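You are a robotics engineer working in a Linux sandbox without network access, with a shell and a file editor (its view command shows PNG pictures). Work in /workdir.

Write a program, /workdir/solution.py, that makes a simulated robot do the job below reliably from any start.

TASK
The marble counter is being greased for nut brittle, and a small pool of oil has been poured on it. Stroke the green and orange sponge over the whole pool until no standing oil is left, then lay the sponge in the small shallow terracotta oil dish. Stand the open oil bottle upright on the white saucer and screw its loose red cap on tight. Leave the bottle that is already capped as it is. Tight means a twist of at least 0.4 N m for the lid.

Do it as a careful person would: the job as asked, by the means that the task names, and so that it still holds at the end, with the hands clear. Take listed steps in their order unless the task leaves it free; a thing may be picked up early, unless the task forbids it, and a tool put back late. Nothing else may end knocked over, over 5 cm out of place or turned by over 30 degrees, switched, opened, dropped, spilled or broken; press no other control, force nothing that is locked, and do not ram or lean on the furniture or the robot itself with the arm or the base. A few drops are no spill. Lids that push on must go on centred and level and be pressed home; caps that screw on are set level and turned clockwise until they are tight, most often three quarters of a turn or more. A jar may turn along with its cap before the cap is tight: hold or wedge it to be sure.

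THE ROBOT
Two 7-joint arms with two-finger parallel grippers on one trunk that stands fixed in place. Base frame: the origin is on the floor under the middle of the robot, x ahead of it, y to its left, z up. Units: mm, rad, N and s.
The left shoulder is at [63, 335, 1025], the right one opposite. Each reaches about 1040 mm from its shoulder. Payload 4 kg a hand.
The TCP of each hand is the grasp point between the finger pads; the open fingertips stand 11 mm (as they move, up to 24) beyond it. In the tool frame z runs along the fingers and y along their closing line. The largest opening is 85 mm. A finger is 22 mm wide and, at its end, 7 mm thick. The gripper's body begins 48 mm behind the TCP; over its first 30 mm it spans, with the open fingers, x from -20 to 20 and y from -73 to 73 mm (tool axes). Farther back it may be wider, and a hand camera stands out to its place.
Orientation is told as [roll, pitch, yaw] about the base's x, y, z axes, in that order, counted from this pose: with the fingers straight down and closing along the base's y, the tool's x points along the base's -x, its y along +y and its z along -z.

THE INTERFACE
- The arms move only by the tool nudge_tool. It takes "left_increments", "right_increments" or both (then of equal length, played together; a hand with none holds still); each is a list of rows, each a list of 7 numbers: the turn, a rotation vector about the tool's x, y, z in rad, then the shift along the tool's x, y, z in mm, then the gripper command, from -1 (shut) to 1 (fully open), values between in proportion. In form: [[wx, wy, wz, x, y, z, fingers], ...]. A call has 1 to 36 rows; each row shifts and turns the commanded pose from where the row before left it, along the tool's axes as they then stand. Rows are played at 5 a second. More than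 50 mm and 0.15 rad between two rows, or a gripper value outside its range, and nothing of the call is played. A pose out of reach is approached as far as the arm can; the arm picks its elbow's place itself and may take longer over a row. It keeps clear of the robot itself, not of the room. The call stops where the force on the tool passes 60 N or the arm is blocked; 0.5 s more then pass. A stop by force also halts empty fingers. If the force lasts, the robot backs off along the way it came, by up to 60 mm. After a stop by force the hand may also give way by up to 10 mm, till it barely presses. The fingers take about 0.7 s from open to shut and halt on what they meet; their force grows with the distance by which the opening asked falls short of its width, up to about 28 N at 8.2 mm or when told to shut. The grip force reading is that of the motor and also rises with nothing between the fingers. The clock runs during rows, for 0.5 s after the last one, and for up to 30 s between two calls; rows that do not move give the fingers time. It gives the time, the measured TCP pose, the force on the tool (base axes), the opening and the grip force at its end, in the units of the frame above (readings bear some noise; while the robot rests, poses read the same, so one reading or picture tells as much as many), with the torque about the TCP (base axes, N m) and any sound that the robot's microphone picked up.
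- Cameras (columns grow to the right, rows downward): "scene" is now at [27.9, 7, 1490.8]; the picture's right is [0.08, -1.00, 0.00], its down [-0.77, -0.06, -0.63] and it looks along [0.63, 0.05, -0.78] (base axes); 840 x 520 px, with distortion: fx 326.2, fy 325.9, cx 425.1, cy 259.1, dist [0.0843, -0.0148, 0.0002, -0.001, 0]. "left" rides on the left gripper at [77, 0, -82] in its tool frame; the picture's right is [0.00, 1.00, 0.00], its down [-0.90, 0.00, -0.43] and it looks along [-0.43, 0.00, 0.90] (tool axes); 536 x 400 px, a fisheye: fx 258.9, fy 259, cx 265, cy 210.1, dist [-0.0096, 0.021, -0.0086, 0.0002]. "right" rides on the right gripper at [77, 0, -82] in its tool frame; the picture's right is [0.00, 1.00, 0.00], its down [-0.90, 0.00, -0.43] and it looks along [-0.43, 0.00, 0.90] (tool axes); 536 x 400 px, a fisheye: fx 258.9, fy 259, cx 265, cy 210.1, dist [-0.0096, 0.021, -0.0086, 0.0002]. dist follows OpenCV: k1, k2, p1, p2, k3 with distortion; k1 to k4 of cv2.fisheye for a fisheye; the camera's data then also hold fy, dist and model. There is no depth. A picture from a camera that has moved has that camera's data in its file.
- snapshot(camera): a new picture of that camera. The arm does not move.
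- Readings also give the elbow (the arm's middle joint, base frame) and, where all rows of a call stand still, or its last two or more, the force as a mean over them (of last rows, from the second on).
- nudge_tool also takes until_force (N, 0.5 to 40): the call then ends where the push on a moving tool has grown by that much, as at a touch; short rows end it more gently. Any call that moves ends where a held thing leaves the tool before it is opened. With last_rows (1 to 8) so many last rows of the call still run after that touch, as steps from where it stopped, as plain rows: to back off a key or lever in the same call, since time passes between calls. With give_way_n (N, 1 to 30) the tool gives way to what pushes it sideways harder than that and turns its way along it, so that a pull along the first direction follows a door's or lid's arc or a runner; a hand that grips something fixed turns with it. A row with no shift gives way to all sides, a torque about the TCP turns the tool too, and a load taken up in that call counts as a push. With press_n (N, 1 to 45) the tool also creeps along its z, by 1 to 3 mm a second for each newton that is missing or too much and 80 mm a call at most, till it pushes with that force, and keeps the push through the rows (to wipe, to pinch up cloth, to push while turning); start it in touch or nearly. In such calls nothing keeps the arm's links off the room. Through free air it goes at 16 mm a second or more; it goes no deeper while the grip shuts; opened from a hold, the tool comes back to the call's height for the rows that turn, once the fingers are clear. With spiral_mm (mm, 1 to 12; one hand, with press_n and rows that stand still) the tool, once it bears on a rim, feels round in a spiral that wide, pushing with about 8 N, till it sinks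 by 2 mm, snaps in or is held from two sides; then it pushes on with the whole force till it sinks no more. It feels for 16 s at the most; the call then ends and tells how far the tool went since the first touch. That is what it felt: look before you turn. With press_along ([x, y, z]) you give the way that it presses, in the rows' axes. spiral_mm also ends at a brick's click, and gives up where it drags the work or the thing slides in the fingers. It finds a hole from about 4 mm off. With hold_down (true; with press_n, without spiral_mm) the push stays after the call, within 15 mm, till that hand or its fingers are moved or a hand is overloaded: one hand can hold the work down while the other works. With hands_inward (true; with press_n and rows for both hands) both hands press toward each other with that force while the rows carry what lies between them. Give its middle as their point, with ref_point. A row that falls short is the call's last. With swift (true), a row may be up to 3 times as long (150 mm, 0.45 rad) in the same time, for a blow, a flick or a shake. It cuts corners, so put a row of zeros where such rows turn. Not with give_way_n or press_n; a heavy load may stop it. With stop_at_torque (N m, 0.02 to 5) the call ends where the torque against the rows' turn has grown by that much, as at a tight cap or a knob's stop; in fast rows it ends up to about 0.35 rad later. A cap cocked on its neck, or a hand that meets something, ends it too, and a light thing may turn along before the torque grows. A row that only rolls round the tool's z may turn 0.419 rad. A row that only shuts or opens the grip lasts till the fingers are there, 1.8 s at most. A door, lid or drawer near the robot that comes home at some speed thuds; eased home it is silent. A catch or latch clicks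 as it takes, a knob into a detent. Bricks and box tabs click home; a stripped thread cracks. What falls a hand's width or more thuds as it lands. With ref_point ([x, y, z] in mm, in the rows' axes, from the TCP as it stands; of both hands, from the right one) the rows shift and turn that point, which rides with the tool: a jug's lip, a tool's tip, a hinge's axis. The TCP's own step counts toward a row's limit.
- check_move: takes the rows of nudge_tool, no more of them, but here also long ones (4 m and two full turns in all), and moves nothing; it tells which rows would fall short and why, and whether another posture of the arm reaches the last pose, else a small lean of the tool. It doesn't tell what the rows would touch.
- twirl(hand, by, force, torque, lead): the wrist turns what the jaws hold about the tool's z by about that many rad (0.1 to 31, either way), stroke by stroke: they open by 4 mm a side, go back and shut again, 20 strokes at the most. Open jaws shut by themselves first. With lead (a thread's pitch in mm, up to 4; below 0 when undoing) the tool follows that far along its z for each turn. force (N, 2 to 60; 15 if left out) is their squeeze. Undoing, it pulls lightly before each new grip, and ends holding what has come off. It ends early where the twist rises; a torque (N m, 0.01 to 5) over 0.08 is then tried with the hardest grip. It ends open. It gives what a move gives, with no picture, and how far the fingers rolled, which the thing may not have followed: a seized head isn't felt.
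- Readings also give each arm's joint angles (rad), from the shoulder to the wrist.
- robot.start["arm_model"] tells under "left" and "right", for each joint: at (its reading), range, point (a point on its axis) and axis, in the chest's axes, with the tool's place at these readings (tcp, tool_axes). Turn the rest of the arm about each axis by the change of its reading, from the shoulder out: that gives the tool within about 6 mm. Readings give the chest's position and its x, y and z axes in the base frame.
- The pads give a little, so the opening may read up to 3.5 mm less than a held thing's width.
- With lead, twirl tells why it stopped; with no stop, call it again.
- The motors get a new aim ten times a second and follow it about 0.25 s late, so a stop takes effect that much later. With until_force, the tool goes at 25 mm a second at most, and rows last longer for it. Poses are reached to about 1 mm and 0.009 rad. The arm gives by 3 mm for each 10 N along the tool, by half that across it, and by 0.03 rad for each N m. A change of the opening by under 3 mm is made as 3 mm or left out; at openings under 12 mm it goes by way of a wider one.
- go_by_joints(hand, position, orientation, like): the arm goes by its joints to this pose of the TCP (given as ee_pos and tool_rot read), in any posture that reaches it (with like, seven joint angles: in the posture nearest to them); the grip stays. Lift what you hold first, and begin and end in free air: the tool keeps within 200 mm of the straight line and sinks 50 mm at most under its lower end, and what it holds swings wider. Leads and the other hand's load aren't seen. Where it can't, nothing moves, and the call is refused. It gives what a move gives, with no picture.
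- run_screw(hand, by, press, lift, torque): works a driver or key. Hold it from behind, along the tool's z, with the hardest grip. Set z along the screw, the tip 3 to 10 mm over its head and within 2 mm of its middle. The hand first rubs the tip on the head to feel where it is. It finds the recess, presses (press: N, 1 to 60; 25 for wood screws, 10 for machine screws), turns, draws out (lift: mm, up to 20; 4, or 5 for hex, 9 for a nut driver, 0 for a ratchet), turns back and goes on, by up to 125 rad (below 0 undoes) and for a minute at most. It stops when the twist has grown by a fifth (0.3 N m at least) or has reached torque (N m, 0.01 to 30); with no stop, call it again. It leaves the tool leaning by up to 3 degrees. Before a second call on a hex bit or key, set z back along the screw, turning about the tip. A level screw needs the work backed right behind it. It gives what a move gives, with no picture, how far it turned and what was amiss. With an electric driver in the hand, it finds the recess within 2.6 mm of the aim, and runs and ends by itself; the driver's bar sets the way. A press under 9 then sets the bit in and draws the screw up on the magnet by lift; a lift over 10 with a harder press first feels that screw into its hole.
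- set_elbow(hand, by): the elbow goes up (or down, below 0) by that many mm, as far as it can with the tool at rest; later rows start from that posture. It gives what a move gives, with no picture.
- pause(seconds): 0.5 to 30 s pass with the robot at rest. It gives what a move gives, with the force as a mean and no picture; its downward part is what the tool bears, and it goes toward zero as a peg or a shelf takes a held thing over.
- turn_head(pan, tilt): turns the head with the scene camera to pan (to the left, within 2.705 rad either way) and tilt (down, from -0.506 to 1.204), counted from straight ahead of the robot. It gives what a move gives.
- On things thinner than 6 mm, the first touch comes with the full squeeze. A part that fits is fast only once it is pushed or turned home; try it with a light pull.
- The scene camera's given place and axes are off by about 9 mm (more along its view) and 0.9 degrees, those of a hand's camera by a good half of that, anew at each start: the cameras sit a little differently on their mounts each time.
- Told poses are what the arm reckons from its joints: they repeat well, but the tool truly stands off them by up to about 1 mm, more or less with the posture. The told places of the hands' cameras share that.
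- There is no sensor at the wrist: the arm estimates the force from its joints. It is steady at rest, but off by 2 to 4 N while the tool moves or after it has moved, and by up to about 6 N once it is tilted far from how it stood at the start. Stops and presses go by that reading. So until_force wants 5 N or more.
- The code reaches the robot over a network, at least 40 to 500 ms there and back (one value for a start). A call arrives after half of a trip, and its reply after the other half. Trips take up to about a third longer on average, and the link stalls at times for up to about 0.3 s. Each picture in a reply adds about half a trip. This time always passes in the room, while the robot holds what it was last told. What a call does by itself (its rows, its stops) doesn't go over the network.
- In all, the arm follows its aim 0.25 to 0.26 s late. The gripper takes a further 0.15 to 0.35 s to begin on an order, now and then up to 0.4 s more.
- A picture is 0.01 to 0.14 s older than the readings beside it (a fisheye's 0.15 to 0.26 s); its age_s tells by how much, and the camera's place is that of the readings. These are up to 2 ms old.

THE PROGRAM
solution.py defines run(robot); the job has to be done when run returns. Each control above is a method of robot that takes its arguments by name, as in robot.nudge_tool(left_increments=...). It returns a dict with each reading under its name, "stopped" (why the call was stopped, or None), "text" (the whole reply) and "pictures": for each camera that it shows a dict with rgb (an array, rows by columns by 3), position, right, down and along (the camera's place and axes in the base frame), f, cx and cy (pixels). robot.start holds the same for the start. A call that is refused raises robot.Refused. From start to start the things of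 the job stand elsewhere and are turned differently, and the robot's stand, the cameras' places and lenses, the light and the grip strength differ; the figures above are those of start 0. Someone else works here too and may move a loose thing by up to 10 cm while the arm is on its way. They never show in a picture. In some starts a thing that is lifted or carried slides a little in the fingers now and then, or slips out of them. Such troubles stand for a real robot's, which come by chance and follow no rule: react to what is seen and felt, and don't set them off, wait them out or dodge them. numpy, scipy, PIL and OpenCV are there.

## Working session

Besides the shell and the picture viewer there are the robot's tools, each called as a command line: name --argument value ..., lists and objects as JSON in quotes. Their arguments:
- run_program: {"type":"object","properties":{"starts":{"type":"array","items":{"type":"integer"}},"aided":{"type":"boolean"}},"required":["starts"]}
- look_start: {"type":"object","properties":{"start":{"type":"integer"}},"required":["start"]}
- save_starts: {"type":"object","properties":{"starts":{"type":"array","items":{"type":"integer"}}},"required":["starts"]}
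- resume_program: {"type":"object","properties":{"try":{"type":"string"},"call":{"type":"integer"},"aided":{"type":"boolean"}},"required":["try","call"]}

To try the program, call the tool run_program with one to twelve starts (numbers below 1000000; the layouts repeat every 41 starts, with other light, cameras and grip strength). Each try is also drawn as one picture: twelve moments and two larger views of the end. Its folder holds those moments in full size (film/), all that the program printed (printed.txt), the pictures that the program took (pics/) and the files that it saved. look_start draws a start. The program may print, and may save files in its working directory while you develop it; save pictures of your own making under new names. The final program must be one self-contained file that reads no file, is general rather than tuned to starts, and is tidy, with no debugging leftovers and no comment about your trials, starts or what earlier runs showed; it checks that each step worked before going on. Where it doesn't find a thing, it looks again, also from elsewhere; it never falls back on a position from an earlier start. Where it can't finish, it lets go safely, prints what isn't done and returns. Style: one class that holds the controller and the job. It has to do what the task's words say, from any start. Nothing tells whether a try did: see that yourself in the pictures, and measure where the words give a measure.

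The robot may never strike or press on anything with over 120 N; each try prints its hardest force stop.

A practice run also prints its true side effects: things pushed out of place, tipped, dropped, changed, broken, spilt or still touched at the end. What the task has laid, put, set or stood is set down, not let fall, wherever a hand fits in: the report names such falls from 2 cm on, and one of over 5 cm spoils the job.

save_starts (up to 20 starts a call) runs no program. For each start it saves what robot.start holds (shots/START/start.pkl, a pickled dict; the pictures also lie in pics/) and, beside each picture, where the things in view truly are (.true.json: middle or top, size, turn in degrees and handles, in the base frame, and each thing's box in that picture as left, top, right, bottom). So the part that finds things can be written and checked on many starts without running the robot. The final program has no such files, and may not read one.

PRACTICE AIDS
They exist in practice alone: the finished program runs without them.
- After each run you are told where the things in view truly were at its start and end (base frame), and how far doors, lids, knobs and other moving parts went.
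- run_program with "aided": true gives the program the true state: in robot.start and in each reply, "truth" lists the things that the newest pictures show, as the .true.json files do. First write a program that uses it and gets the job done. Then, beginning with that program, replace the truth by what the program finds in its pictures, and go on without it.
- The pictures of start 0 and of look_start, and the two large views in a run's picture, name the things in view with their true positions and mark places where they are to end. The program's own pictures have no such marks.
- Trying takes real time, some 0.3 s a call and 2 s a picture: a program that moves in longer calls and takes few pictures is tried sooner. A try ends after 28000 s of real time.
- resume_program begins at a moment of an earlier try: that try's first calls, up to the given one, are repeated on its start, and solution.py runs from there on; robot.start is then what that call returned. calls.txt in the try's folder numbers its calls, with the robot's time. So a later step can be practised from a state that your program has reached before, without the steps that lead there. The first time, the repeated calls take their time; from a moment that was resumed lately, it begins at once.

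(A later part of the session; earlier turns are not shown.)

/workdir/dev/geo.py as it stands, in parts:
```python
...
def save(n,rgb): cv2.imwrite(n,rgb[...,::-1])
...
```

run_program --starts '[675448,516395,362614,422156,219231,408038,311858,203891,814497,10884,80807,158761]'

```text
start 675448: the program ran to its end; ended at 420 s after 181 calls; force stops 0; side effects: none; picture: runs/031_start675448/film.png
truly, at the start (base frame, mm): polishing pad middle [516.0, -130.0, 946.0]; board oil dish middle [586.0, 54.0, 941.0], turned 48.0 degrees; oil bottle middle [746.0, -76.0, 1029.0], turned 138.0 degrees; saucer middle [346.0, -106.0, 938.0], turned 17.0 degrees; hob front left knob middle [440.0, 210.0, 950.0], turned to 0.0 degrees (shut 0.0, open 160.0); hob back left knob middle [560.0, 210.0, 950.0], turned to 0.0 degrees (shut 0.0, open 160.0); curtain ring middle [282.0, 171.0, 870.0], slid to 0.0 (shut 0.0, open 160.0); curtain ring middle [282.0, 262.0, 870.0], slid to 0.0 (shut 0.0, open 241.0); lid middle [787.0, 86.0, 1123.0], turned -80.0 degrees; hob back right knob middle [680.0, 210.0, 950.0], turned to 0.0 degrees (shut 0.0, open 160.0)
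truly, at the end (base frame, mm): polishing pad middle [584.0, 51.0, 968.0]; board oil dish middle [586.0, 54.0, 941.0], turned 48.0 degrees; oil bottle middle [346.0, -106.0, 1034.0], turned 142.0 degrees; saucer middle [346.0, -106.0, 938.0], turned 17.0 degrees; lid middle [346.0, -106.0, 1129.0], turned 66.0 degrees; hob front left knob middle [440.0, 210.0, 950.0], turned to 0.0 degrees (shut 0.0, open 160.0); curtain ring middle [282.0, 394.0, 870.0], slid to 0.0 (shut 0.0, open 321.0); curtain ring middle [282.0, 498.0, 870.0], slid to 0.0 (shut 0.0, open 401.0); curtain ring middle [282.0, 262.0, 870.0], slid to 0.0 (shut 0.0, open 241.0); hob back left knob middle [560.0, 210.0, 950.0], turned to 0.0 degrees (shut 0.0, open 160.0); curtain ring middle [282.0, 617.0, 870.0], slid to 0.0 (shut 0.0, open 481.0); curtain ring middle [282.0, 171.0, 870.0], slid to 0.0 (shut 0.0, open 160.0)
truly, parts that move: hob front left knob turns from 0 (shut) to 160 (open) degrees: 0 at the start, 0 to 0 on the way, 0 at the end; hob back left knob turns from 0 (shut) to 160 (open) degrees: 0 at the start, 0 to 0 on the way, 0 at the end; curtain ring slides from 0 (shut) to 160 (open) mm: 0 at the start, 0 to 0 on the way, 0 at the end; curtain ring slides from 0 (shut) to 241 (open) mm: 0 at the start, 0 to 0 on the way, 0 at the end; hob back right knob turns from 0 (shut) to 160 (open) degrees: 0 at the start, 0 to 0 on the way, 0 at the end; curtain ring slides from 0 (shut) to 321 (open) mm: 0 at the start, 0 to 0 on the way, 0 at the end; curtain ring slides from 0 (shut) to 401 (open) mm: 0 at the start, 0 to 0 on the way, 0 at the end; curtain ring slides from 0 (shut) to 481 (open) mm: 0 at the start, 0 to 0 on the way, 0 at the end
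The job is done.

start 516395: the program ran to its end; ended at 359 s after 169 calls; force stops 0; side effects: none; picture: runs/031_start516395/film.png
truly, at the start (base frame, mm): polishing pad middle [575.0, -4.0, 946.0]; board oil dish middle [671.0, 143.0, 941.0], turned 88.0 degrees; oil bottle middle [753.0, 29.0, 1029.0], turned -67.0 degrees; saucer middle [415.0, -45.0, 938.0], turned -90.0 degrees; hob front left knob middle [490.0, 260.0, 950.0], turned to 0.0 degrees (shut 0.0, open 160.0); curtain ring middle [332.0, 85.0, 870.0], slid to 0.0 (shut 0.0, open 80.0); curtain ring middle [332.0, 221.0, 870.0], slid to 0.0 (shut 0.0, open 160.0); curtain ring middle [332.0, 312.0, 870.0], slid to 0.0 (shut 0.0, open 241.0); hob back left knob middle [610.0, 260.0, 950.0], turned to 0.0 degrees (shut 0.0, open 160.0)
truly, at the end (base frame, mm): polishing pad middle [670.0, 142.0, 968.0]; board oil dish middle [671.0, 143.0, 941.0], turned 88.0 degrees; oil bottle middle [416.0, -46.0, 1034.0], turned -94.0 degrees; saucer middle [415.0, -45.0, 938.0], turned -90.0 degrees; hob front left knob middle [490.0, 260.0, 950.0], turned to 0.0 degrees (shut 0.0, open 160.0); curtain ring middle [332.0, 444.0, 870.0], slid to 0.0 (shut 0.0, open 321.0); curtain ring middle [332.0, 312.0, 870.0], slid to 0.0 (shut 0.0, open 241.0); lid middle [416.0, -46.0, 1129.0], turned -36.0 degrees; curtain ring middle [332.0, 548.0, 870.0], slid to 0.0 (shut 0.0, open 401.0); curtain ring middle [332.0, 221.0, 870.0], slid to 0.0 (shut 0.0, open 160.0); hob back left knob middle [610.0, 260.0, 950.0], turned to 0.0 degrees (shut 0.0, open 160.0)
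truly, parts that move: hob front left knob turns from 0 (shut) to 160 (open) degrees: 0 at the start, 0 to 0 on the way, 0 at the end; curtain ring slides from 0 (shut) to 80 (open) mm: 0 at the start, 0 to 0 on the way, 0 at the end; curtain ring slides from 0 (shut) to 160 (open) mm: 0 at the start, 0 to 0 on the way, 0 at the end; curtain ring slides from 0 (shut) to 241 (open) mm: 0 at the start, 0 to 0 on the way, 0 at the end; hob back left knob turns from 0 (shut) to 160 (open) degrees: 0 at the start, 0 to 0 on the way, 0 at the end; curtain ring slides from 0 (shut) to 321 (open) mm: 0 at the start, 0 to 0 on the way, 0 at the end; curtain ring slides from 0 (shut) to 401 (open) mm: 0 at the start, 0 to 0 on the way, 0 at the end; hob back right knob turns from 0 (shut) to 160 (open) degrees: 0 at the start, 0 to 0 on the way, 0 at the end
The job is done.

start 362614: the program ran to its end; ended at 354 s after 203 calls; force stops 0; side effects: none; picture: runs/031_start362614/film.png
truly, at the start (base frame, mm): polishing pad middle [600.0, -64.0, 946.0]; board oil dish middle [589.0, 49.0, 941.0], turned 178.0 degrees; oil bottle middle [739.0, 123.0, 1029.0], turned 8.0 degrees; saucer middle [467.0, -98.0, 938.0], turned 179.0 degrees; hob front left knob middle [490.0, 210.0, 950.0], turned to 0.0 degrees (shut 0.0, open 160.0); curtain ring middle [332.0, 171.0, 870.0], slid to 0.0 (shut 0.0, open 160.0); curtain ring middle [332.0, 262.0, 870.0], slid to 0.0 (shut 0.0, open 241.0); curtain ring middle [332.0, 35.0, 870.0], slid to 0.0 (shut 0.0, open 80.0); hob back left knob middle [610.0, 210.0, 950.0], turned to 0.0 degrees (shut 0.0, open 160.0); curtain ring middle [332.0, 394.0, 870.0], slid to 0.0 (shut 0.0, open 321.0)
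truly, at the end (base frame, mm): polishing pad middle [590.0, 47.0, 968.0]; board oil dish middle [589.0, 49.0, 941.0], turned 178.0 degrees; oil bottle middle [463.0, -96.0, 1034.0], turned 15.0 degrees; saucer middle [467.0, -98.0, 938.0], turned 179.0 degrees; lid middle [463.0, -96.0, 1129.0], turned -21.0 degrees; curtain ring middle [332.0, 394.0, 870.0], slid to 0.0 (shut 0.0, open 321.0); hob front left knob middle [490.0, 210.0, 950.0], turned to 0.0 degrees (shut 0.0, open 160.0); curtain ring middle [332.0, 498.0, 870.0], slid to 0.0 (shut 0.0, open 401.0); curtain ring middle [332.0, 262.0, 870.0], slid to 0.0 (shut 0.0, open 241.0); curtain ring middle [332.0, 617.0, 870.0], slid to 0.0 (shut 0.0, open 481.0); curtain ring middle [332.0, 171.0, 870.0], slid to 0.0 (shut 0.0, open 160.0); hob back left knob middle [610.0, 210.0, 950.0], turned to 0.0 degrees (shut 0.0, open 160.0)
truly, parts that move: hob front left knob turns from 0 (shut) to 160 (open) degrees: 0 at the start, 0 to 0 on the way, 0 at the end; curtain ring slides from 0 (shut) to 160 (open) mm: 0 at the start, 0 to 0 on the way, 0 at the end; curtain ring slides from 0 (shut) to 241 (open) mm: 0 at the start, 0 to 0 on the way, 0 at the end; curtain ring slides from 0 (shut) to 80 (open) mm: 0 at the start, 0 to 0 on the way, 0 at the end; hob back left knob turns from 0 (shut) to 160 (open) degrees: 0 at the start, 0 to 0 on the way, 0 at the end; curtain ring slides from 0 (shut) to 321 (open) mm: 0 at the start, 0 to 0 on the way, 0 at the end; curtain ring slides from 0 (shut) to 401 (open) mm: 0 at the start, 0 to 0 on the way, 0 at the end; curtain ring slides from 0 (shut) to 481 (open) mm: 0 at the start, 0 to 0 on the way, 0 at the end
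The job is done.

start 422156: the program ran to its end; ended at 331 s after 178 calls; force stops 0; side effects: none; picture: runs/031_start422156/film.png
truly, at the start (base frame, mm): polishing pad middle [516.0, -76.0, 946.0]; board oil dish middle [607.0, 65.0, 941.0], turned 37.0 degrees; oil bottle middle [743.0, 29.0, 1029.0], turned -54.0 degrees; saucer middle [383.0, -51.0, 938.0], turned -2.0 degrees; hob front left knob middle [440.0, 260.0, 950.0], turned to 0.0 degrees (shut 0.0, open 160.0); curtain ring middle [282.0, 221.0, 870.0], slid to 0.0 (shut 0.0, open 160.0); hob back left knob middle [560.0, 260.0, 950.0], turned to 0.0 degrees (shut 0.0, open 160.0); curtain ring middle [282.0, 85.0, 870.0], slid to 0.0 (shut 0.0, open 80.0); curtain ring middle [282.0, 312.0, 870.0], slid to 0.0 (shut 0.0, open 241.0)
truly, at the end (base frame, mm): polishing pad middle [605.0, 63.0, 968.0]; board oil dish middle [607.0, 65.0, 941.0], turned 37.0 degrees; oil bottle middle [384.0, -52.0, 1034.0], turned -56.0 degrees; saucer middle [383.0, -51.0, 938.0], turned -2.0 degrees; hob front left knob middle [440.0, 260.0, 950.0], turned to 0.0 degrees (shut 0.0, open 160.0); lid middle [384.0, -52.0, 1129.0], turned -13.0 degrees; curtain ring middle [282.0, 444.0, 870.0], slid to 0.0 (shut 0.0, open 321.0); curtain ring middle [282.0, 312.0, 870.0], slid to 0.0 (shut 0.0, open 241.0); hob back left knob middle [560.0, 260.0, 950.0], turned to 0.0 degrees (shut 0.0, open 160.0); curtain ring middle [282.0, 548.0, 870.0], slid to 0.0 (shut 0.0, open 401.0); curtain ring middle [282.0, 221.0, 870.0], slid to 0.0 (shut 0.0, open 160.0)
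truly, parts that move: hob front left knob turns from 0 (shut) to 160 (open) degrees: 0 at the start, 0 to 0 on the way, 0 at the end; curtain ring slides from 0 (shut) to 160 (open) mm: 0 at the start, 0 to 0 on the way, 0 at the end; hob back left knob turns from 0 (shut) to 160 (open) degrees: 0 at the start, 0 to 0 on the way, 0 at the end; curtain ring slides from 0 (shut) to 80 (open) mm: 0 at the start, 0 to 0 on the way, 0 at the end; curtain ring slides from 0 (shut) to 241 (open) mm: 0 at the start, 0 to 0 on the way, 0 at the end; curtain ring slides from 0 (shut) to 321 (open) mm: 0 at the start, 0 to 0 on the way, 0 at the end; curtain ring slides from 0 (shut) to 401 (open) mm: 0 at the start, 0 to 0 on the way, 0 at the end; hob back right knob turns from 0 (shut) to 160 (open) degrees: 0 at the start, 0 to 0 on the way, 0 at the end
The job is done.

start 219231: the program ran to its end; ended at 377 s after 181 calls; force stops 0; side effects: none; picture: runs/031_start219231/film.png
truly, at the start (base frame, mm): polishing pad middle [562.0, -131.0, 946.0]; board oil dish middle [544.0, 7.0, 941.0], turned -4.0 degrees; oil bottle middle [938.0, 53.0, 1029.0], turned -44.0 degrees; saucer middle [365.0, -145.0, 938.0], turned -90.0 degrees; hob front left knob middle [440.0, 160.0, 950.0], turned to 0.0 degrees (shut 0.0, open 160.0); hob back left knob middle [560.0, 160.0, 950.0], turned to 0.0 degrees (shut 0.0, open 160.0); curtain ring middle [282.0, 121.0, 870.0], slid to 0.0 (shut 0.0, open 160.0); curtain ring middle [282.0, 212.0, 870.0], slid to 0.0 (shut 0.0, open 241.0); hob back right knob middle [680.0, 160.0, 950.0], turned to 0.0 degrees (shut 0.0, open 160.0); lid middle [787.0, 36.0, 1123.0], turned -80.0 degrees; curtain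 ring middle [282.0, 344.0, 870.0], slid to 0.0 (shut 0.0, open 321.0)
truly, at the end (base frame, mm): polishing pad middle [543.0, 3.0, 968.0]; board oil dish middle [544.0, 7.0, 941.0], turned -4.0 degrees; oil bottle middle [365.0, -145.0, 1034.0], turned -92.0 degrees; saucer middle [365.0, -145.0, 938.0], turned -90.0 degrees; lid middle [365.0, -145.0, 1128.0], turned 100.0 degrees; curtain ring middle [282.0, 448.0, 870.0], slid to 0.0 (shut 0.0, open 401.0); curtain ring middle [282.0, 344.0, 870.0], slid to 0.0 (shut 0.0, open 321.0); hob front left knob middle [440.0, 160.0, 950.0], turned to 0.0 degrees (shut 0.0, open 160.0); curtain ring middle [282.0, 567.0, 870.0], slid to 0.0 (shut 0.0, open 481.0); curtain ring middle [282.0, 212.0, 870.0], slid to 0.0 (shut 0.0, open 241.0); hob back left knob middle [560.0, 160.0, 950.0], turned to 0.0 degrees (shut 0.0, open 160.0); curtain ring middle [282.0, 652.0, 870.0], slid to 0.0 (shut 0.0, open 562.0)
truly, parts that move: hob front left knob turns from 0 (shut) to 160 (open) degrees: 0 at the start, 0 to 0 on the way, 0 at the end; hob back left knob turns from 0 (shut) to 160 (open) degrees: 0 at the start, 0 to 0 on the way, 0 at the end; curtain ring slides from 0 (shut) to 160 (open) mm: 0 at the start, 0 to 0 on the way, 0 at the end; curtain ring slides from 0 (shut) to 241 (open) mm: 0 at the start, 0 to 0 on the way, 0 at the end; hob back right knob turns from 0 (shut) to 160 (open) degrees: 0 at the start, 0 to 0 on the way, 0 at the end; curtain ring slides from 0 (shut) to 321 (open) mm: 0 at the start, 0 to 0 on the way, 0 at the end; curtain ring slides from 0 (shut) to 401 (open) mm: 0 at the start, 0 to 0 on the way, 0 at the end; curtain ring slides from 0 (shut) to 481 (open) mm: 0 at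 the start, 0 to 0 on the way, 0 at the end
The job is done.

start 408038: the program ran to its end; ended at 356 s after 176 calls; force stops 0; side effects: none; picture: runs/031_start408038/film.png
truly, at the start (base frame, mm): polishing pad middle [619.0, -45.0, 946.0]; board oil dish middle [581.0, 136.0, 941.0], turned 65.0 degrees; oil bottle middle [743.0, 110.0, 1029.0], turned -5.0 degrees; saucer middle [415.0, -45.0, 938.0], turned -90.0 degrees; hob front left knob middle [490.0, 260.0, 950.0], turned to 0.0 degrees (shut 0.0, open 160.0); curtain ring middle [332.0, 85.0, 870.0], slid to 0.0 (shut 0.0, open 80.0); curtain ring middle [332.0, 221.0, 870.0], slid to 0.0 (shut 0.0, open 160.0); hob back left knob middle [610.0, 260.0, 950.0], turned to 0.0 degrees (shut 0.0, open 160.0); curtain ring middle [332.0, 312.0, 870.0], slid to 0.0 (shut 0.0, open 241.0)
truly, at the end (base frame, mm): polishing pad middle [581.0, 133.0, 968.0]; board oil dish middle [581.0, 136.0, 941.0], turned 65.0 degrees; oil bottle middle [418.0, -46.0, 1034.0], turned -20.0 degrees; saucer middle [415.0, -45.0, 938.0], turned -90.0 degrees; hob front left knob middle [490.0, 260.0, 950.0], turned to 0.0 degrees (shut 0.0, open 160.0); curtain ring middle [332.0, 444.0, 870.0], slid to 0.0 (shut 0.0, open 321.0); lid middle [418.0, -46.0, 1129.0], turned -32.0 degrees; curtain ring middle [332.0, 312.0, 870.0], slid to 0.0 (shut 0.0, open 241.0); curtain ring middle [332.0, 548.0, 870.0], slid to 0.0 (shut 0.0, open 401.0); curtain ring middle [332.0, 221.0, 870.0], slid to 0.0 (shut 0.0, open 160.0); hob back left knob middle [610.0, 260.0, 950.0], turned to 0.0 degrees (shut 0.0, open 160.0)
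truly, parts that move: hob front left knob turns from 0 (shut) to 160 (open) degrees: 0 at the start, 0 to 0 on the way, 0 at the end; curtain ring slides from 0 (shut) to 80 (open) mm: 0 at the start, 0 to 0 on the way, 0 at the end; curtain ring slides from 0 (shut) to 160 (open) mm: 0 at the start, 0 to 0 on the way, 0 at the end; hob back left knob turns from 0 (shut) to 160 (open) degrees: 0 at the start, 0 to 0 on the way, 0 at the end; curtain ring slides from 0 (shut) to 241 (open) mm: 0 at the start, 0 to 0 on the way, 0 at the end; curtain ring slides from 0 (shut) to 321 (open) mm: 0 at the start, 0 to 0 on the way, 0 at the end; curtain ring slides from 0 (shut) to 401 (open) mm: 0 at the start, 0 to 0 on the way, 0 at the end; hob back right knob turns from 0 (shut) to 160 (open) degrees: 0 at the start, 0 to 0 on the way, 0 at the end
The job is done.

start 311858: the program ran to its end; ended at 363 s after 183 calls; force stops 0; side effects: none; picture: runs/031_start311858/film.png
truly, at the start (base frame, mm): polishing pad middle [563.0, -51.0, 946.0]; board oil dish middle [659.0, 89.0, 941.0], turned 172.0 degrees; oil bottle middle [929.0, 108.0, 1029.0], turned -177.0 degrees; saucer middle [350.0, -50.0, 938.0], turned 163.0 degrees; hob front left knob middle [440.0, 260.0, 950.0], turned to 0.0 degrees (shut 0.0, open 160.0); curtain ring middle [282.0, 221.0, 870.0], slid to 0.0 (shut 0.0, open 160.0); hob back left knob middle [560.0, 260.0, 950.0], turned to 0.0 degrees (shut 0.0, open 160.0); curtain ring middle [282.0, 85.0, 870.0], slid to 0.0 (shut 0.0, open 80.0); curtain ring middle [282.0, 312.0, 870.0], slid to 0.0 (shut 0.0, open 241.0); lid middle [670.0, -50.0, 938.0], turned -90.0 degrees
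truly, at the end (base frame, mm): polishing pad middle [659.0, 87.0, 968.0]; board oil dish middle [659.0, 89.0, 941.0], turned 172.0 degrees; oil bottle middle [349.0, -49.0, 1034.0], turned 144.0 degrees; saucer middle [350.0, -50.0, 938.0], turned 164.0 degrees; hob front left knob middle [440.0, 260.0, 950.0], turned to 0.0 degrees (shut 0.0, open 160.0); lid middle [349.0, -49.0, 1129.0], turned -9.0 degrees; curtain ring middle [282.0, 444.0, 870.0], slid to 0.0 (shut 0.0, open 321.0); curtain ring middle [282.0, 312.0, 870.0], slid to 0.0 (shut 0.0, open 241.0); hob back left knob middle [560.0, 260.0, 950.0], turned to 0.0 degrees (shut 0.0, open 160.0); curtain ring middle [282.0, 548.0, 870.0], slid to 0.0 (shut 0.0, open 401.0); curtain ring middle [282.0, 221.0, 870.0], slid to 0.0 (shut 0.0, open 160.0)
truly, parts that move: hob front left knob turns from 0 (shut) to 160 (open) degrees: 0 at the start, 0 to 0 on the way, 0 at the end; curtain ring slides from 0 (shut) to 160 (open) mm: 0 at the start, 0 to 0 on the way, 0 at the end; hob back left knob turns from 0 (shut) to 160 (open) degrees: 0 at the start, 0 to 0 on the way, 0 at the end; curtain ring slides from 0 (shut) to 80 (open) mm: 0 at the start, 0 to 0 on the way, 0 at the end; curtain ring slides from 0 (shut) to 241 (open) mm: 0 at the start, 0 to 0 on the way, 0 at the end; curtain ring slides from 0 (shut) to 321 (open) mm: 0 at the start, 0 to 0 on the way, 0 at the end; curtain ring slides from 0 (shut) to 401 (open) mm: 0 at the start, 0 to 0 on the way, 0 at the end; hob back right knob turns from 0 (shut) to 160 (open) degrees: 0 at the start, 0 to 0 on the way, 0 at the end
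The job is done.

start 203891: the program ran to its end; ended at 343 s after 178 calls; force stops 0; side effects: none; picture: runs/031_start203891/film.png
truly, at the start (base frame, mm): polishing pad middle [545.0, -153.0, 946.0]; board oil dish middle [610.0, 28.0, 941.0], turned 168.0 degrees; oil bottle middle [906.0, 10.0, 1029.0], turned -62.0 degrees; saucer middle [348.0, -144.0, 938.0], turned -15.0 degrees; hob front left knob middle [440.0, 160.0, 950.0], turned to 0.0 degrees (shut 0.0, open 160.0); hob back left knob middle [560.0, 160.0, 950.0], turned to 0.0 degrees (shut 0.0, open 160.0); curtain ring middle [282.0, 121.0, 870.0], slid to 0.0 (shut 0.0, open 160.0); curtain ring middle [282.0, 212.0, 870.0], slid to 0.0 (shut 0.0, open 241.0); hob back right knob middle [680.0, 160.0, 950.0], turned to 0.0 degrees (shut 0.0, open 160.0); curtain ring middle [282.0, 344.0, 870.0], slid to 0.0 (shut 0.0, open 321.0); lid middle [787.0, 36.0, 1123.0], turned -80.0 degrees
truly, at the end (base frame, mm): polishing pad middle [609.0, 28.0, 968.0]; board oil dish middle [610.0, 28.0, 941.0], turned 168.0 degrees; oil bottle middle [348.0, -145.0, 1034.0], turned -15.0 degrees; saucer middle [348.0, -144.0, 938.0], turned -15.0 degrees; lid middle [348.0, -145.0, 1129.0], turned 65.0 degrees; curtain ring middle [282.0, 448.0, 870.0], slid to 0.0 (shut 0.0, open 401.0); curtain ring middle [282.0, 344.0, 870.0], slid to 0.0 (shut 0.0, open 321.0); hob front left knob middle [440.0, 160.0, 950.0], turned to 0.0 degrees (shut 0.0, open 160.0); curtain ring middle [282.0, 567.0, 870.0], slid to 0.0 (shut 0.0, open 481.0); curtain ring middle [282.0, 212.0, 870.0], slid to 0.0 (shut 0.0, open 241.0); hob back left knob middle [560.0, 160.0, 950.0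], turned to 0.0 degrees (shut 0.0, open 160.0); curtain ring middle [282.0, 652.0, 870.0], slid to 0.0 (shut 0.0, open 562.0)
truly, parts that move: hob front left knob turns from 0 (shut) to 160 (open) degrees: 0 at the start, 0 to 0 on the way, 0 at the end; hob back left knob turns from 0 (shut) to 160 (open) degrees: 0 at the start, 0 to 0 on the way, 0 at the end; curtain ring slides from 0 (shut) to 160 (open) mm: 0 at the start, 0 to 0 on the way, 0 at the end; curtain ring slides from 0 (shut) to 241 (open) mm: 0 at the start, 0 to 0 on the way, 0 at the end; hob back right knob turns from 0 (shut) to 160 (open) degrees: 0 at the start, 0 to 0 on the way, 0 at the end; curtain ring slides from 0 (shut) to 321 (open) mm: 0 at the start, 0 to 0 on the way, 0 at the end; curtain ring slides from 0 (shut) to 401 (open) mm: 0 at the start, 0 to 0 on the way, 0 at the end; curtain ring slides from 0 (shut) to 481 (open) mm: 0 at the start, 0 to 0 on the way, 0 at the end
The job is done.

start 814497: the program ran to its end; ended at 347 s after 188 calls; force stops 0; side effects: none; picture: runs/031_start814497/film.png
truly, at the start (base frame, mm): polishing pad middle [516.0, -81.0, 946.0]; board oil dish middle [510.0, 55.0, 941.0], turned 3.0 degrees; oil bottle middle [621.0, 44.0, 1029.0], turned -171.0 degrees; saucer middle [317.0, -86.0, 938.0], turned 102.0 degrees; hob front left knob middle [390.0, 210.0, 950.0], turned to 0.0 degrees (shut 0.0, open 160.0); hob back left knob middle [510.0, 210.0, 950.0], turned to 0.0 degrees (shut 0.0, open 160.0); curtain ring middle [232.0, 171.0, 870.0], slid to 0.0 (shut 0.0, open 160.0); curtain ring middle [232.0, 262.0, 870.0], slid to 0.0 (shut 0.0, open 241.0); curtain ring middle [232.0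, 35.0, 870.0], slid to 0.0 (shut 0.0, open 80.0); lid middle [620.0, -100.0, 938.0], turned -90.0 degrees; hob back right knob middle [630.0, 210.0, 950.0], turned to 0.0 degrees (shut 0.0, open 160.0); lid middle [737.0, 86.0, 1123.0], turned -80.0 degrees
truly, at the end (base frame, mm): polishing pad middle [510.0, 54.0, 968.0]; board oil dish middle [510.0, 55.0, 941.0], turned 3.0 degrees; oil bottle middle [319.0, -85.0, 1034.0], turned -175.0 degrees; saucer middle [317.0, -86.0, 938.0], turned 102.0 degrees; lid middle [319.0, -85.0, 1128.0], turned -13.0 degrees; hob front left knob middle [390.0, 210.0, 950.0], turned to 0.0 degrees (shut 0.0, open 160.0); curtain ring middle [232.0, 394.0, 870.0], slid to 0.0 (shut 0.0, open 321.0); hob back left knob middle [510.0, 210.0, 950.0], turned to 0.0 degrees (shut 0.0, open 160.0); curtain ring middle [232.0, 498.0, 870.0], slid to 0.0 (shut 0.0, open 401.0); curtain ring middle [232.0, 262.0, 870.0], slid to 0.0 (shut 0.0, open 241.0); curtain ring middle [232.0, 171.0, 870.0], slid to 0.0 (shut 0.0, open 160.0)
truly, parts that move: hob front left knob turns from 0 (shut) to 160 (open) degrees: 0 at the start, 0 to 0 on the way, 0 at the end; hob back left knob turns from 0 (shut) to 160 (open) degrees: 0 at the start, 0 to 0 on the way, 0 at the end; curtain ring slides from 0 (shut) to 160 (open) mm: 0 at the start, 0 to 0 on the way, 0 at the end; curtain ring slides from 0 (shut) to 241 (open) mm: 0 at the start, 0 to 0 on the way, 0 at the end; curtain ring slides from 0 (shut) to 80 (open) mm: 0 at the start, 0 to 0 on the way, 0 at the end; hob back right knob turns from 0 (shut) to 160 (open) degrees: 0 at the start, 0 to 0 on the way, 0 at the end; curtain ring slides from 0 (shut) to 321 (open) mm: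 0 at the start, 0 to 0 on the way, 0 at the end; curtain ring slides from 0 (shut) to 401 (open) mm: 0 at the start, 0 to 0 on the way, 0 at the end
The job is done.

start 10884: the program ran to its end; ended at 367 s after 184 calls; force stops 0; side effects: none; picture: runs/031_start10884/film.png
truly, at the start (base frame, mm): polishing pad middle [515.0, -100.0, 946.0]; board oil dish middle [660.0, 10.0, 941.0], turned -156.0 degrees; oil bottle middle [934.0, 64.0, 1029.0], turned -24.0 degrees; saucer middle [365.0, -145.0, 938.0], turned -90.0 degrees; hob front left knob middle [440.0, 160.0, 950.0], turned to 0.0 degrees (shut 0.0, open 160.0); hob back left knob middle [560.0, 160.0, 950.0], turned to 0.0 degrees (shut 0.0, open 160.0); curtain ring middle [282.0, 121.0, 870.0], slid to 0.0 (shut 0.0, open 160.0); curtain ring middle [282.0, 212.0, 870.0], slid to 0.0 (shut 0.0, open 241.0); curtain ring middle [282.0, -15.0, 870.0], slid to 0.0 (shut 0.0, open 80.0); hob back right knob middle [680.0, 160.0, 950.0], turned to 0.0 degrees (shut 0.0, open 160.0); lid middle [670.0, -150.0, 938.0], turned -90.0 degrees; lid middle [787.0, 36.0, 1123.0], turned -80.0 degrees
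truly, at the end (base frame, mm): polishing pad middle [659.0, 9.0, 968.0]; board oil dish middle [660.0, 10.0, 941.0], turned -156.0 degrees; oil bottle middle [364.0, -145.0, 1034.0], turned -67.0 degrees; saucer middle [365.0, -145.0, 938.0], turned -90.0 degrees; lid middle [364.0, -145.0, 1128.0], turned 61.0 degrees; curtain ring middle [282.0, 448.0, 870.0], slid to 0.0 (shut 0.0, open 401.0); curtain ring middle [282.0, 344.0, 870.0], slid to 0.0 (shut 0.0, open 321.0); hob front left knob middle [440.0, 160.0, 950.0], turned to 0.0 degrees (shut 0.0, open 160.0); curtain ring middle [282.0, 567.0, 870.0], slid to 0.0 (shut 0.0, open 481.0); curtain ring middle [282.0, 212.0, 870.0], slid to 0.0 (shut 0.0, open 241.0); hob back left knob middle [560.0, 160.0, 950.0], turned to 0.0 degrees (shut 0.0, open 160.0); curtain ring middle [282.0, 652.0, 870.0], slid to 0.0 (shut 0.0, open 562.0)
truly, parts that move: hob front left knob turns from 0 (shut) to 160 (open) degrees: 0 at the start, 0 to 0 on the way, 0 at the end; hob back left knob turns from 0 (shut) to 160 (open) degrees: 0 at the start, 0 to 0 on the way, 0 at the end; curtain ring slides from 0 (shut) to 160 (open) mm: 0 at the start, 0 to 0 on the way, 0 at the end; curtain ring slides from 0 (shut) to 241 (open) mm: 0 at the start, 0 to 0 on the way, 0 at the end; curtain ring slides from 0 (shut) to 80 (open) mm: 0 at the start, 0 to 0 on the way, 0 at the end; hob back right knob turns from 0 (shut) to 160 (open) degrees: 0 at the start, 0 to 0 on the way, 0 at the end; curtain ring slides from 0 (shut) to 401 (open) mm: 0 at the start, 0 to 0 on the way, 0 at the end; curtain ring slides from 0 (shut) to 321 (open) mm: 0 at the start, 0 to 0 on the way, 0 at the end
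The job is done.

start 80807: the program ran to its end; ended at 386 s after 187 calls; force stops 0; side effects: none; picture: runs/031_start80807/film.png
truly, at the start (base frame, mm): polishing pad middle [540.0, -140.0, 946.0]; board oil dish middle [658.0, 57.0, 941.0], turned -119.0 degrees; oil bottle middle [755.0, -132.0, 1029.0], turned 63.0 degrees; saucer middle [386.0, -142.0, 938.0], turned 24.0 degrees; hob front left knob middle [440.0, 160.0, 950.0], turned to 0.0 degrees (shut 0.0, open 160.0); hob back left knob middle [560.0, 160.0, 950.0], turned to 0.0 degrees (shut 0.0, open 160.0); curtain ring middle [282.0, 121.0, 870.0], slid to 0.0 (shut 0.0, open 160.0); curtain ring middle [282.0, 212.0, 870.0], slid to 0.0 (shut 0.0, open 241.0); curtain ring middle [282.0, -15.0, 870.0], slid to 0.0 (shut 0.0, open 80.0); hob back right knob middle [680.0, 160.0, 950.0], turned to 0.0 degrees (shut 0.0, open 160.0); lid middle [787.0, 36.0, 1123.0], turned -80.0 degrees; curtain ring middle [282.0, 344.0, 870.0], slid to 0.0 (shut 0.0, open 321.0)
truly, at the end (base frame, mm): polishing pad middle [658.0, 57.0, 968.0]; board oil dish middle [658.0, 57.0, 941.0], turned -119.0 degrees; oil bottle middle [386.0, -143.0, 1034.0], turned 67.0 degrees; saucer middle [386.0, -142.0, 938.0], turned 24.0 degrees; lid middle [386.0, -143.0, 1129.0], turned 117.0 degrees; curtain ring middle [282.0, 448.0, 870.0], slid to 0.0 (shut 0.0, open 401.0); curtain ring middle [282.0, 344.0, 870.0], slid to 0.0 (shut 0.0, open 321.0); hob front left knob middle [440.0, 160.0, 950.0], turned to 0.0 degrees (shut 0.0, open 160.0); curtain ring middle [282.0, 567.0, 870.0], slid to 0.0 (shut 0.0, open 481.0); curtain ring middle [282.0, 212.0, 870.0], slid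 to 0.0 (shut 0.0, open 241.0); hob back left knob middle [560.0, 160.0, 950.0], turned to 0.0 degrees (shut 0.0, open 160.0)
truly, parts that move: hob front left knob turns from 0 (shut) to 160 (open) degrees: 0 at the start, 0 to 0 on the way, 0 at the end; hob back left knob turns from 0 (shut) to 160 (open) degrees: 0 at the start, 0 to 0 on the way, 0 at the end; curtain ring slides from 0 (shut) to 160 (open) mm: 0 at the start, 0 to 0 on the way, 0 at the end; curtain ring slides from 0 (shut) to 241 (open) mm: 0 at the start, 0 to 0 on the way, 0 at the end; curtain ring slides from 0 (shut) to 80 (open) mm: 0 at the start, 0 to 0 on the way, 0 at the end; hob back right knob turns from 0 (shut) to 160 (open) degrees: 0 at the start, 0 to 0 on the way, 0 at the end; curtain ring slides from 0 (shut) to 321 (open) mm: 0 at the start, 0 to 0 on the way, 0 at the end; curtain ring slides from 0 (shut) to 401 (open) mm: 0 at the start, 0 to 0 on the way, 0 at the end
The job is done.

start 158761: the program ran to its end; ended at 346 s after 181 calls; force stops 0; side effects: none; picture: runs/031_start158761/film.png
truly, at the start (base frame, mm): polishing pad middle [542.0, -124.0, 946.0]; board oil dish middle [624.0, 55.0, 941.0], turned 130.0 degrees; oil bottle middle [912.0, 132.0, 1029.0], turned 146.0 degrees; saucer middle [372.0, -108.0, 938.0], turned -87.0 degrees; hob front left knob middle [440.0, 210.0, 950.0], turned to 0.0 degrees (shut 0.0, open 160.0); hob back left knob middle [560.0, 210.0, 950.0], turned to 0.0 degrees (shut 0.0, open 160.0); curtain ring middle [282.0, 171.0, 870.0], slid to 0.0 (shut 0.0, open 160.0); curtain ring middle [282.0, 35.0, 870.0], slid to 0.0 (shut 0.0, open 80.0); curtain ring middle [282.0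, 262.0, 870.0], slid to 0.0 (shut 0.0, open 241.0); lid middle [670.0, -100.0, 938.0], turned -90.0 degrees; hob back right knob middle [680.0, 210.0, 950.0], turned to 0.0 degrees (shut 0.0, open 160.0)
truly, at the end (base frame, mm): polishing pad middle [622.0, 55.0, 968.0]; board oil dish middle [624.0, 55.0, 941.0], turned 130.0 degrees; oil bottle middle [375.0, -110.0, 1034.0], turned 82.0 degrees; saucer middle [372.0, -108.0, 938.0], turned -87.0 degrees; lid middle [375.0, -110.0, 1129.0], turned 68.0 degrees; hob front left knob middle [440.0, 210.0, 950.0], turned to 0.0 degrees (shut 0.0, open 160.0); curtain ring middle [282.0, 394.0, 870.0], slid to 0.0 (shut 0.0, open 321.0); curtain ring middle [282.0, 498.0, 870.0], slid to 0.0 (shut 0.0, open 401.0); curtain ring middle [282.0, 262.0, 870.0], slid to 0.0 (shut 0.0, open 241.0); hob back left knob middle [560.0, 210.0, 950.0], turned to 0.0 degrees (shut 0.0, open 160.0); curtain ring middle [282.0, 617.0, 870.0], slid to 0.0 (shut 0.0, open 481.0); curtain ring middle [282.0, 171.0, 870.0], slid to 0.0 (shut 0.0, open 160.0)
truly, parts that move: hob front left knob turns from 0 (shut) to 160 (open) degrees: 0 at the start, 0 to 0 on the way, 0 at the end; hob back left knob turns from 0 (shut) to 160 (open) degrees: 0 at the start, 0 to 0 on the way, 0 at the end; curtain ring slides from 0 (shut) to 160 (open) mm: 0 at the start, 0 to 0 on the way, 0 at the end; curtain ring slides from 0 (shut) to 80 (open) mm: 0 at the start, 0 to 0 on the way, 0 at the end; curtain ring slides from 0 (shut) to 241 (open) mm: 0 at the start, 0 to 0 on the way, 0 at the end; hob back right knob turns from 0 (shut) to 160 (open) degrees: 0 at the start, 0 to 0 on the way, 0 at the end; curtain ring slides from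 0 (shut) to 321 (open) mm: 0 at the start, 0 to 0 on the way, 0 at the end; curtain ring slides from 0 (shut) to 401 (open) mm: 0 at the start, 0 to 0 on the way, 0 at the end
The job is done.
```

```bash
cd /workdir; cmp solution.py dev/clean_031.py && cmp solution.py runs/031_start675448/solution.py && echo same; wc -l solution.py; grep -c "^class " solution.py; grep -n "truth\|dbg\|open(\|pickle" solution.py; for d in runs/031_start*; do echo "$d: $(tr -s ' \n' ' ' < $d/printed.txt)"; done
python3 - <<'E'
import glob, json, numpy as np
from PIL import Image, ImageDraw
runs = sorted(glob.glob('/workdir/runs/031_start*'))
W, H = 390, 330
for part in range(2):
    o = Image.new('RGB', (W * 4, H * 3))
    for i, d in enumerate(runs[part * 6:part * 6 + 6]):
        films = sorted(glob.glob(d + '/film/*.png'))
        for j, f in enumerate((films[1], films[-1])):
            im = Image.open(f).convert('RGB'); w, h = im.size
            im = im.crop((int(.36 * w), int(.16 * h), int(.80 * w), int(.90 * h))).resize((W, H), Image.LANCZOS)
            ImageDraw.Draw(im).text((4, 4), d.split('start')[-1] + ' ' + f.split('_')[-1][:-4], fill=(255, 255, 0))
            o.paste(im, ((i % 2 * 2 + j) * W, i // 2 * H))
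    o.save(f'/workdir/dev/end031_{part}.png')
print(Image.open(films[-1]).size)
E
```

```text
same
1194 solution.py
1
runs/031_start10884: The job is done. 
runs/031_start158761: The job is done. 
runs/031_start203891: The job is done. 
runs/031_start219231: The job is done. 
runs/031_start311858: The job is done. 
runs/031_start362614: The job is done. 
runs/031_start408038: The job is done. 
runs/031_start422156: The job is done. 
runs/031_start516395: The job is done. 
runs/031_start675448: The job is done. 
runs/031_start80807: The job is done. 
runs/031_start814497: The job is done. 
(640, 400)
```

View /workdir/dev/end031_0.png

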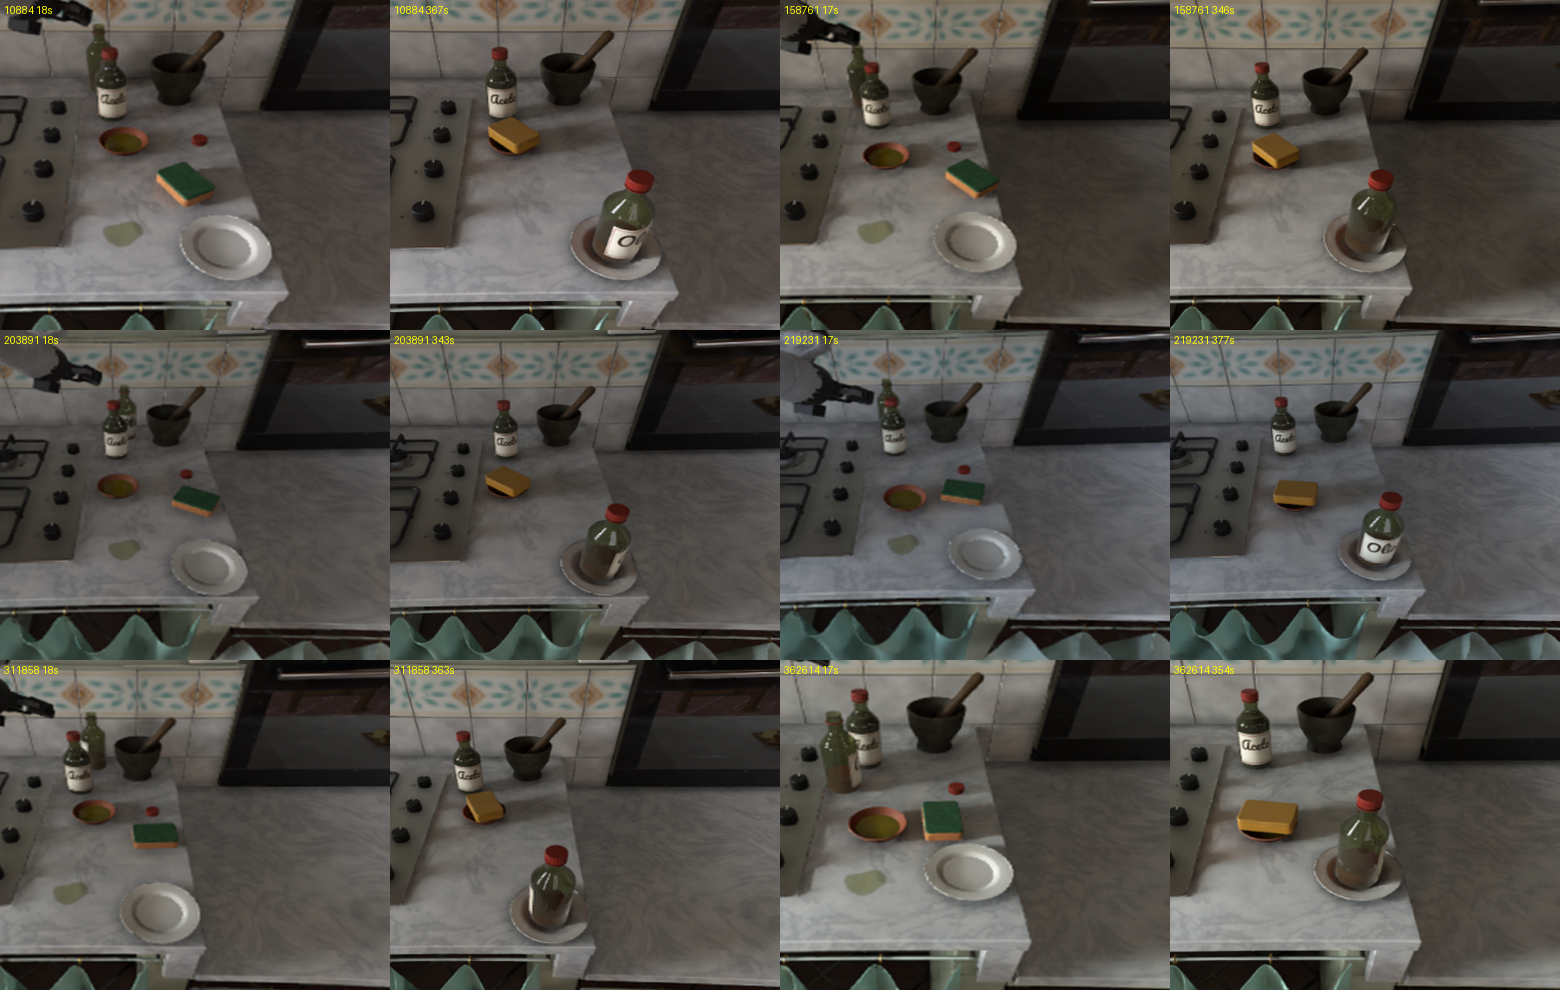

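View /workdir/dev/end031_1.png

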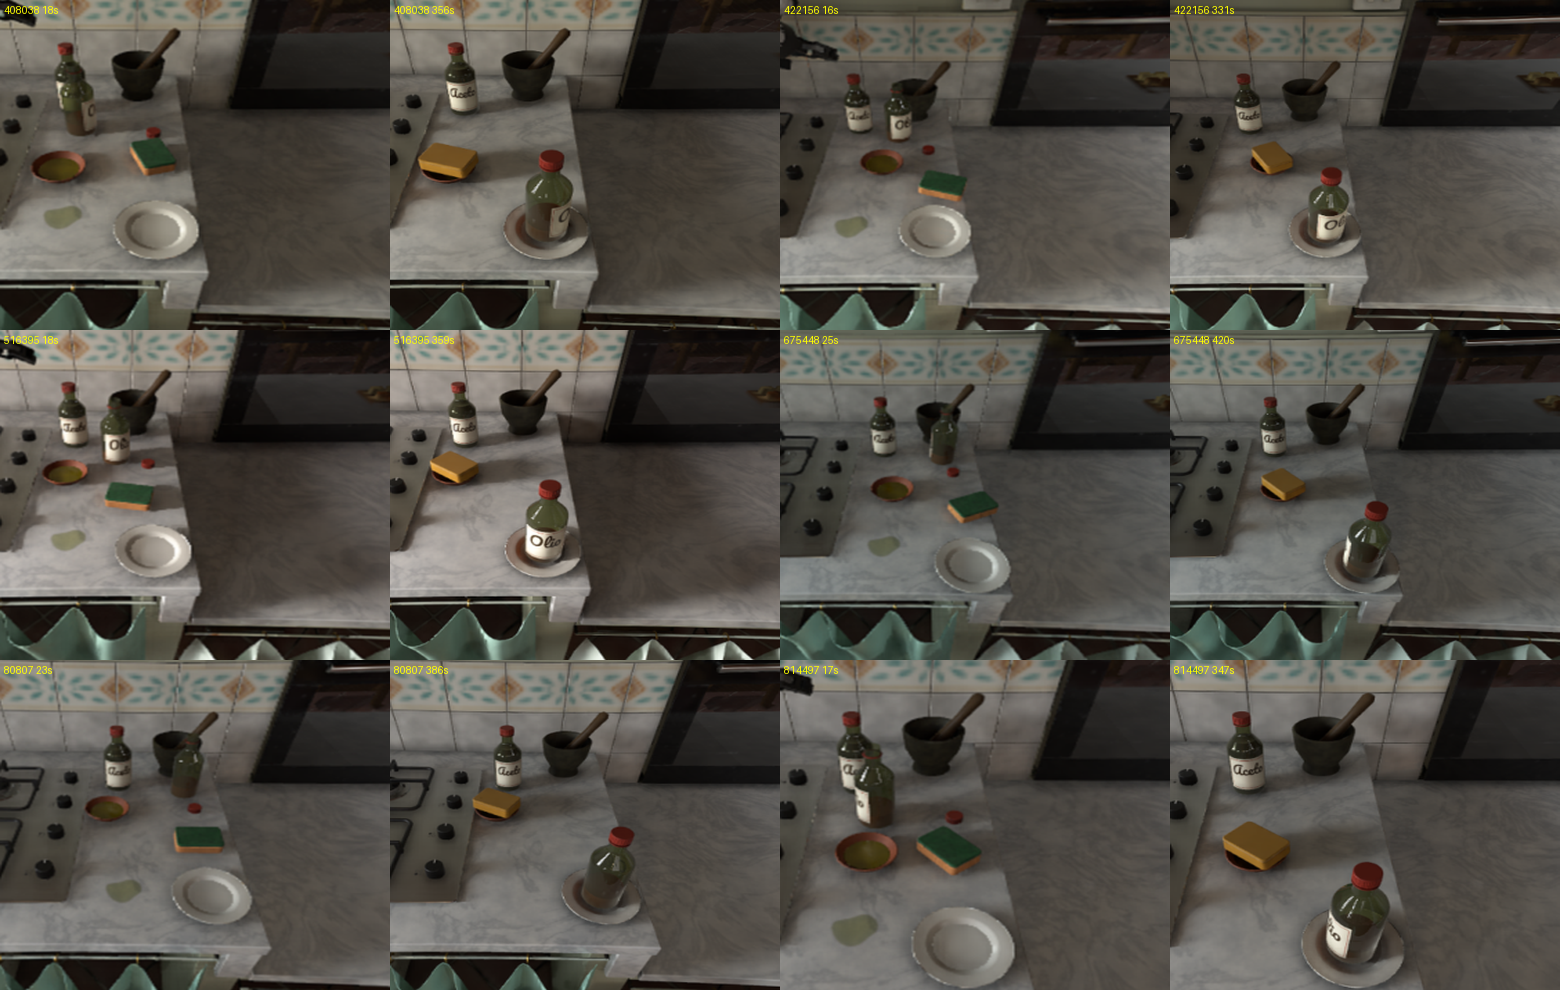

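```bash
cd /workdir; python3 - <<'E'
import glob
from PIL import Image, ImageDraw
runs = sorted(glob.glob('/workdir/runs/026_start*'))
W, H = 270, 230
o = Image.new('RGB', (W * 6, H * 4))
for i, d in enumerate(runs):
    films = sorted(glob.glob(d + '/film/*.png'))
    for j, f in enumerate((films[1], films[-1])):
        im = Image.open(f).convert('RGB'); w, h = im.size
        im = im.crop((int(.36 * w), int(.16 * h), int(.80 * w), int(.90 * h))).resize((W, H), Image.LANCZOS)
        ImageDraw.Draw(im).text((4, 4), d.split('start')[-1] + ' ' + f.split('_')[-1][:-4], fill=(255, 255, 0))
        o.paste(im, ((i % 3 * 2 + j) * W, i // 3 * H))
o.save('/workdir/dev/end026.png')
E
diff dev/clean_026.py solution.py; grep -n "#" solution.py | grep -v -- "-----"
```

```text
902c902
<         for _ in range(20):
---
>         for _ in range(35):
1017,1018c1017,1019
<         self.settle(hand, self.raised(pose, 26), 1.5)
<         self.check(self.put_down(hand, pose, above=22), "the saucer isn't under the bottle")
---
>         # A bottle that has slid down in the fingers touches the saucer that much earlier.
>         self.settle(hand, self.raised(pose, self.LIFT + 2), 1.5)
>         self.check(self.put_down(hand, pose, above=self.LIFT + 4), "the saucer isn't under the bottle")
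1138c1139
<             self.travel(hand, self.raised(self.taken_from, 20))
---
>             self.travel(hand, self.raised(self.taken_from, self.LIFT))
31:    # For each thing that is carried: how high over its foot it is held, how far beyond the TCP,
32:    # and the opening of the fingers on the way to it and in the grip.
1017:        # A bottle that has slid down in the fingers touches the saucer that much earlier.
1057:        self.travel(hand, pose + [*(-max(38, to_camera) * way), 32, 0, 0])  # the camera looks down into the neck
1062:        # A cap that sits low in the fingers also seems to be ahead, so only part of that is made up for.
```

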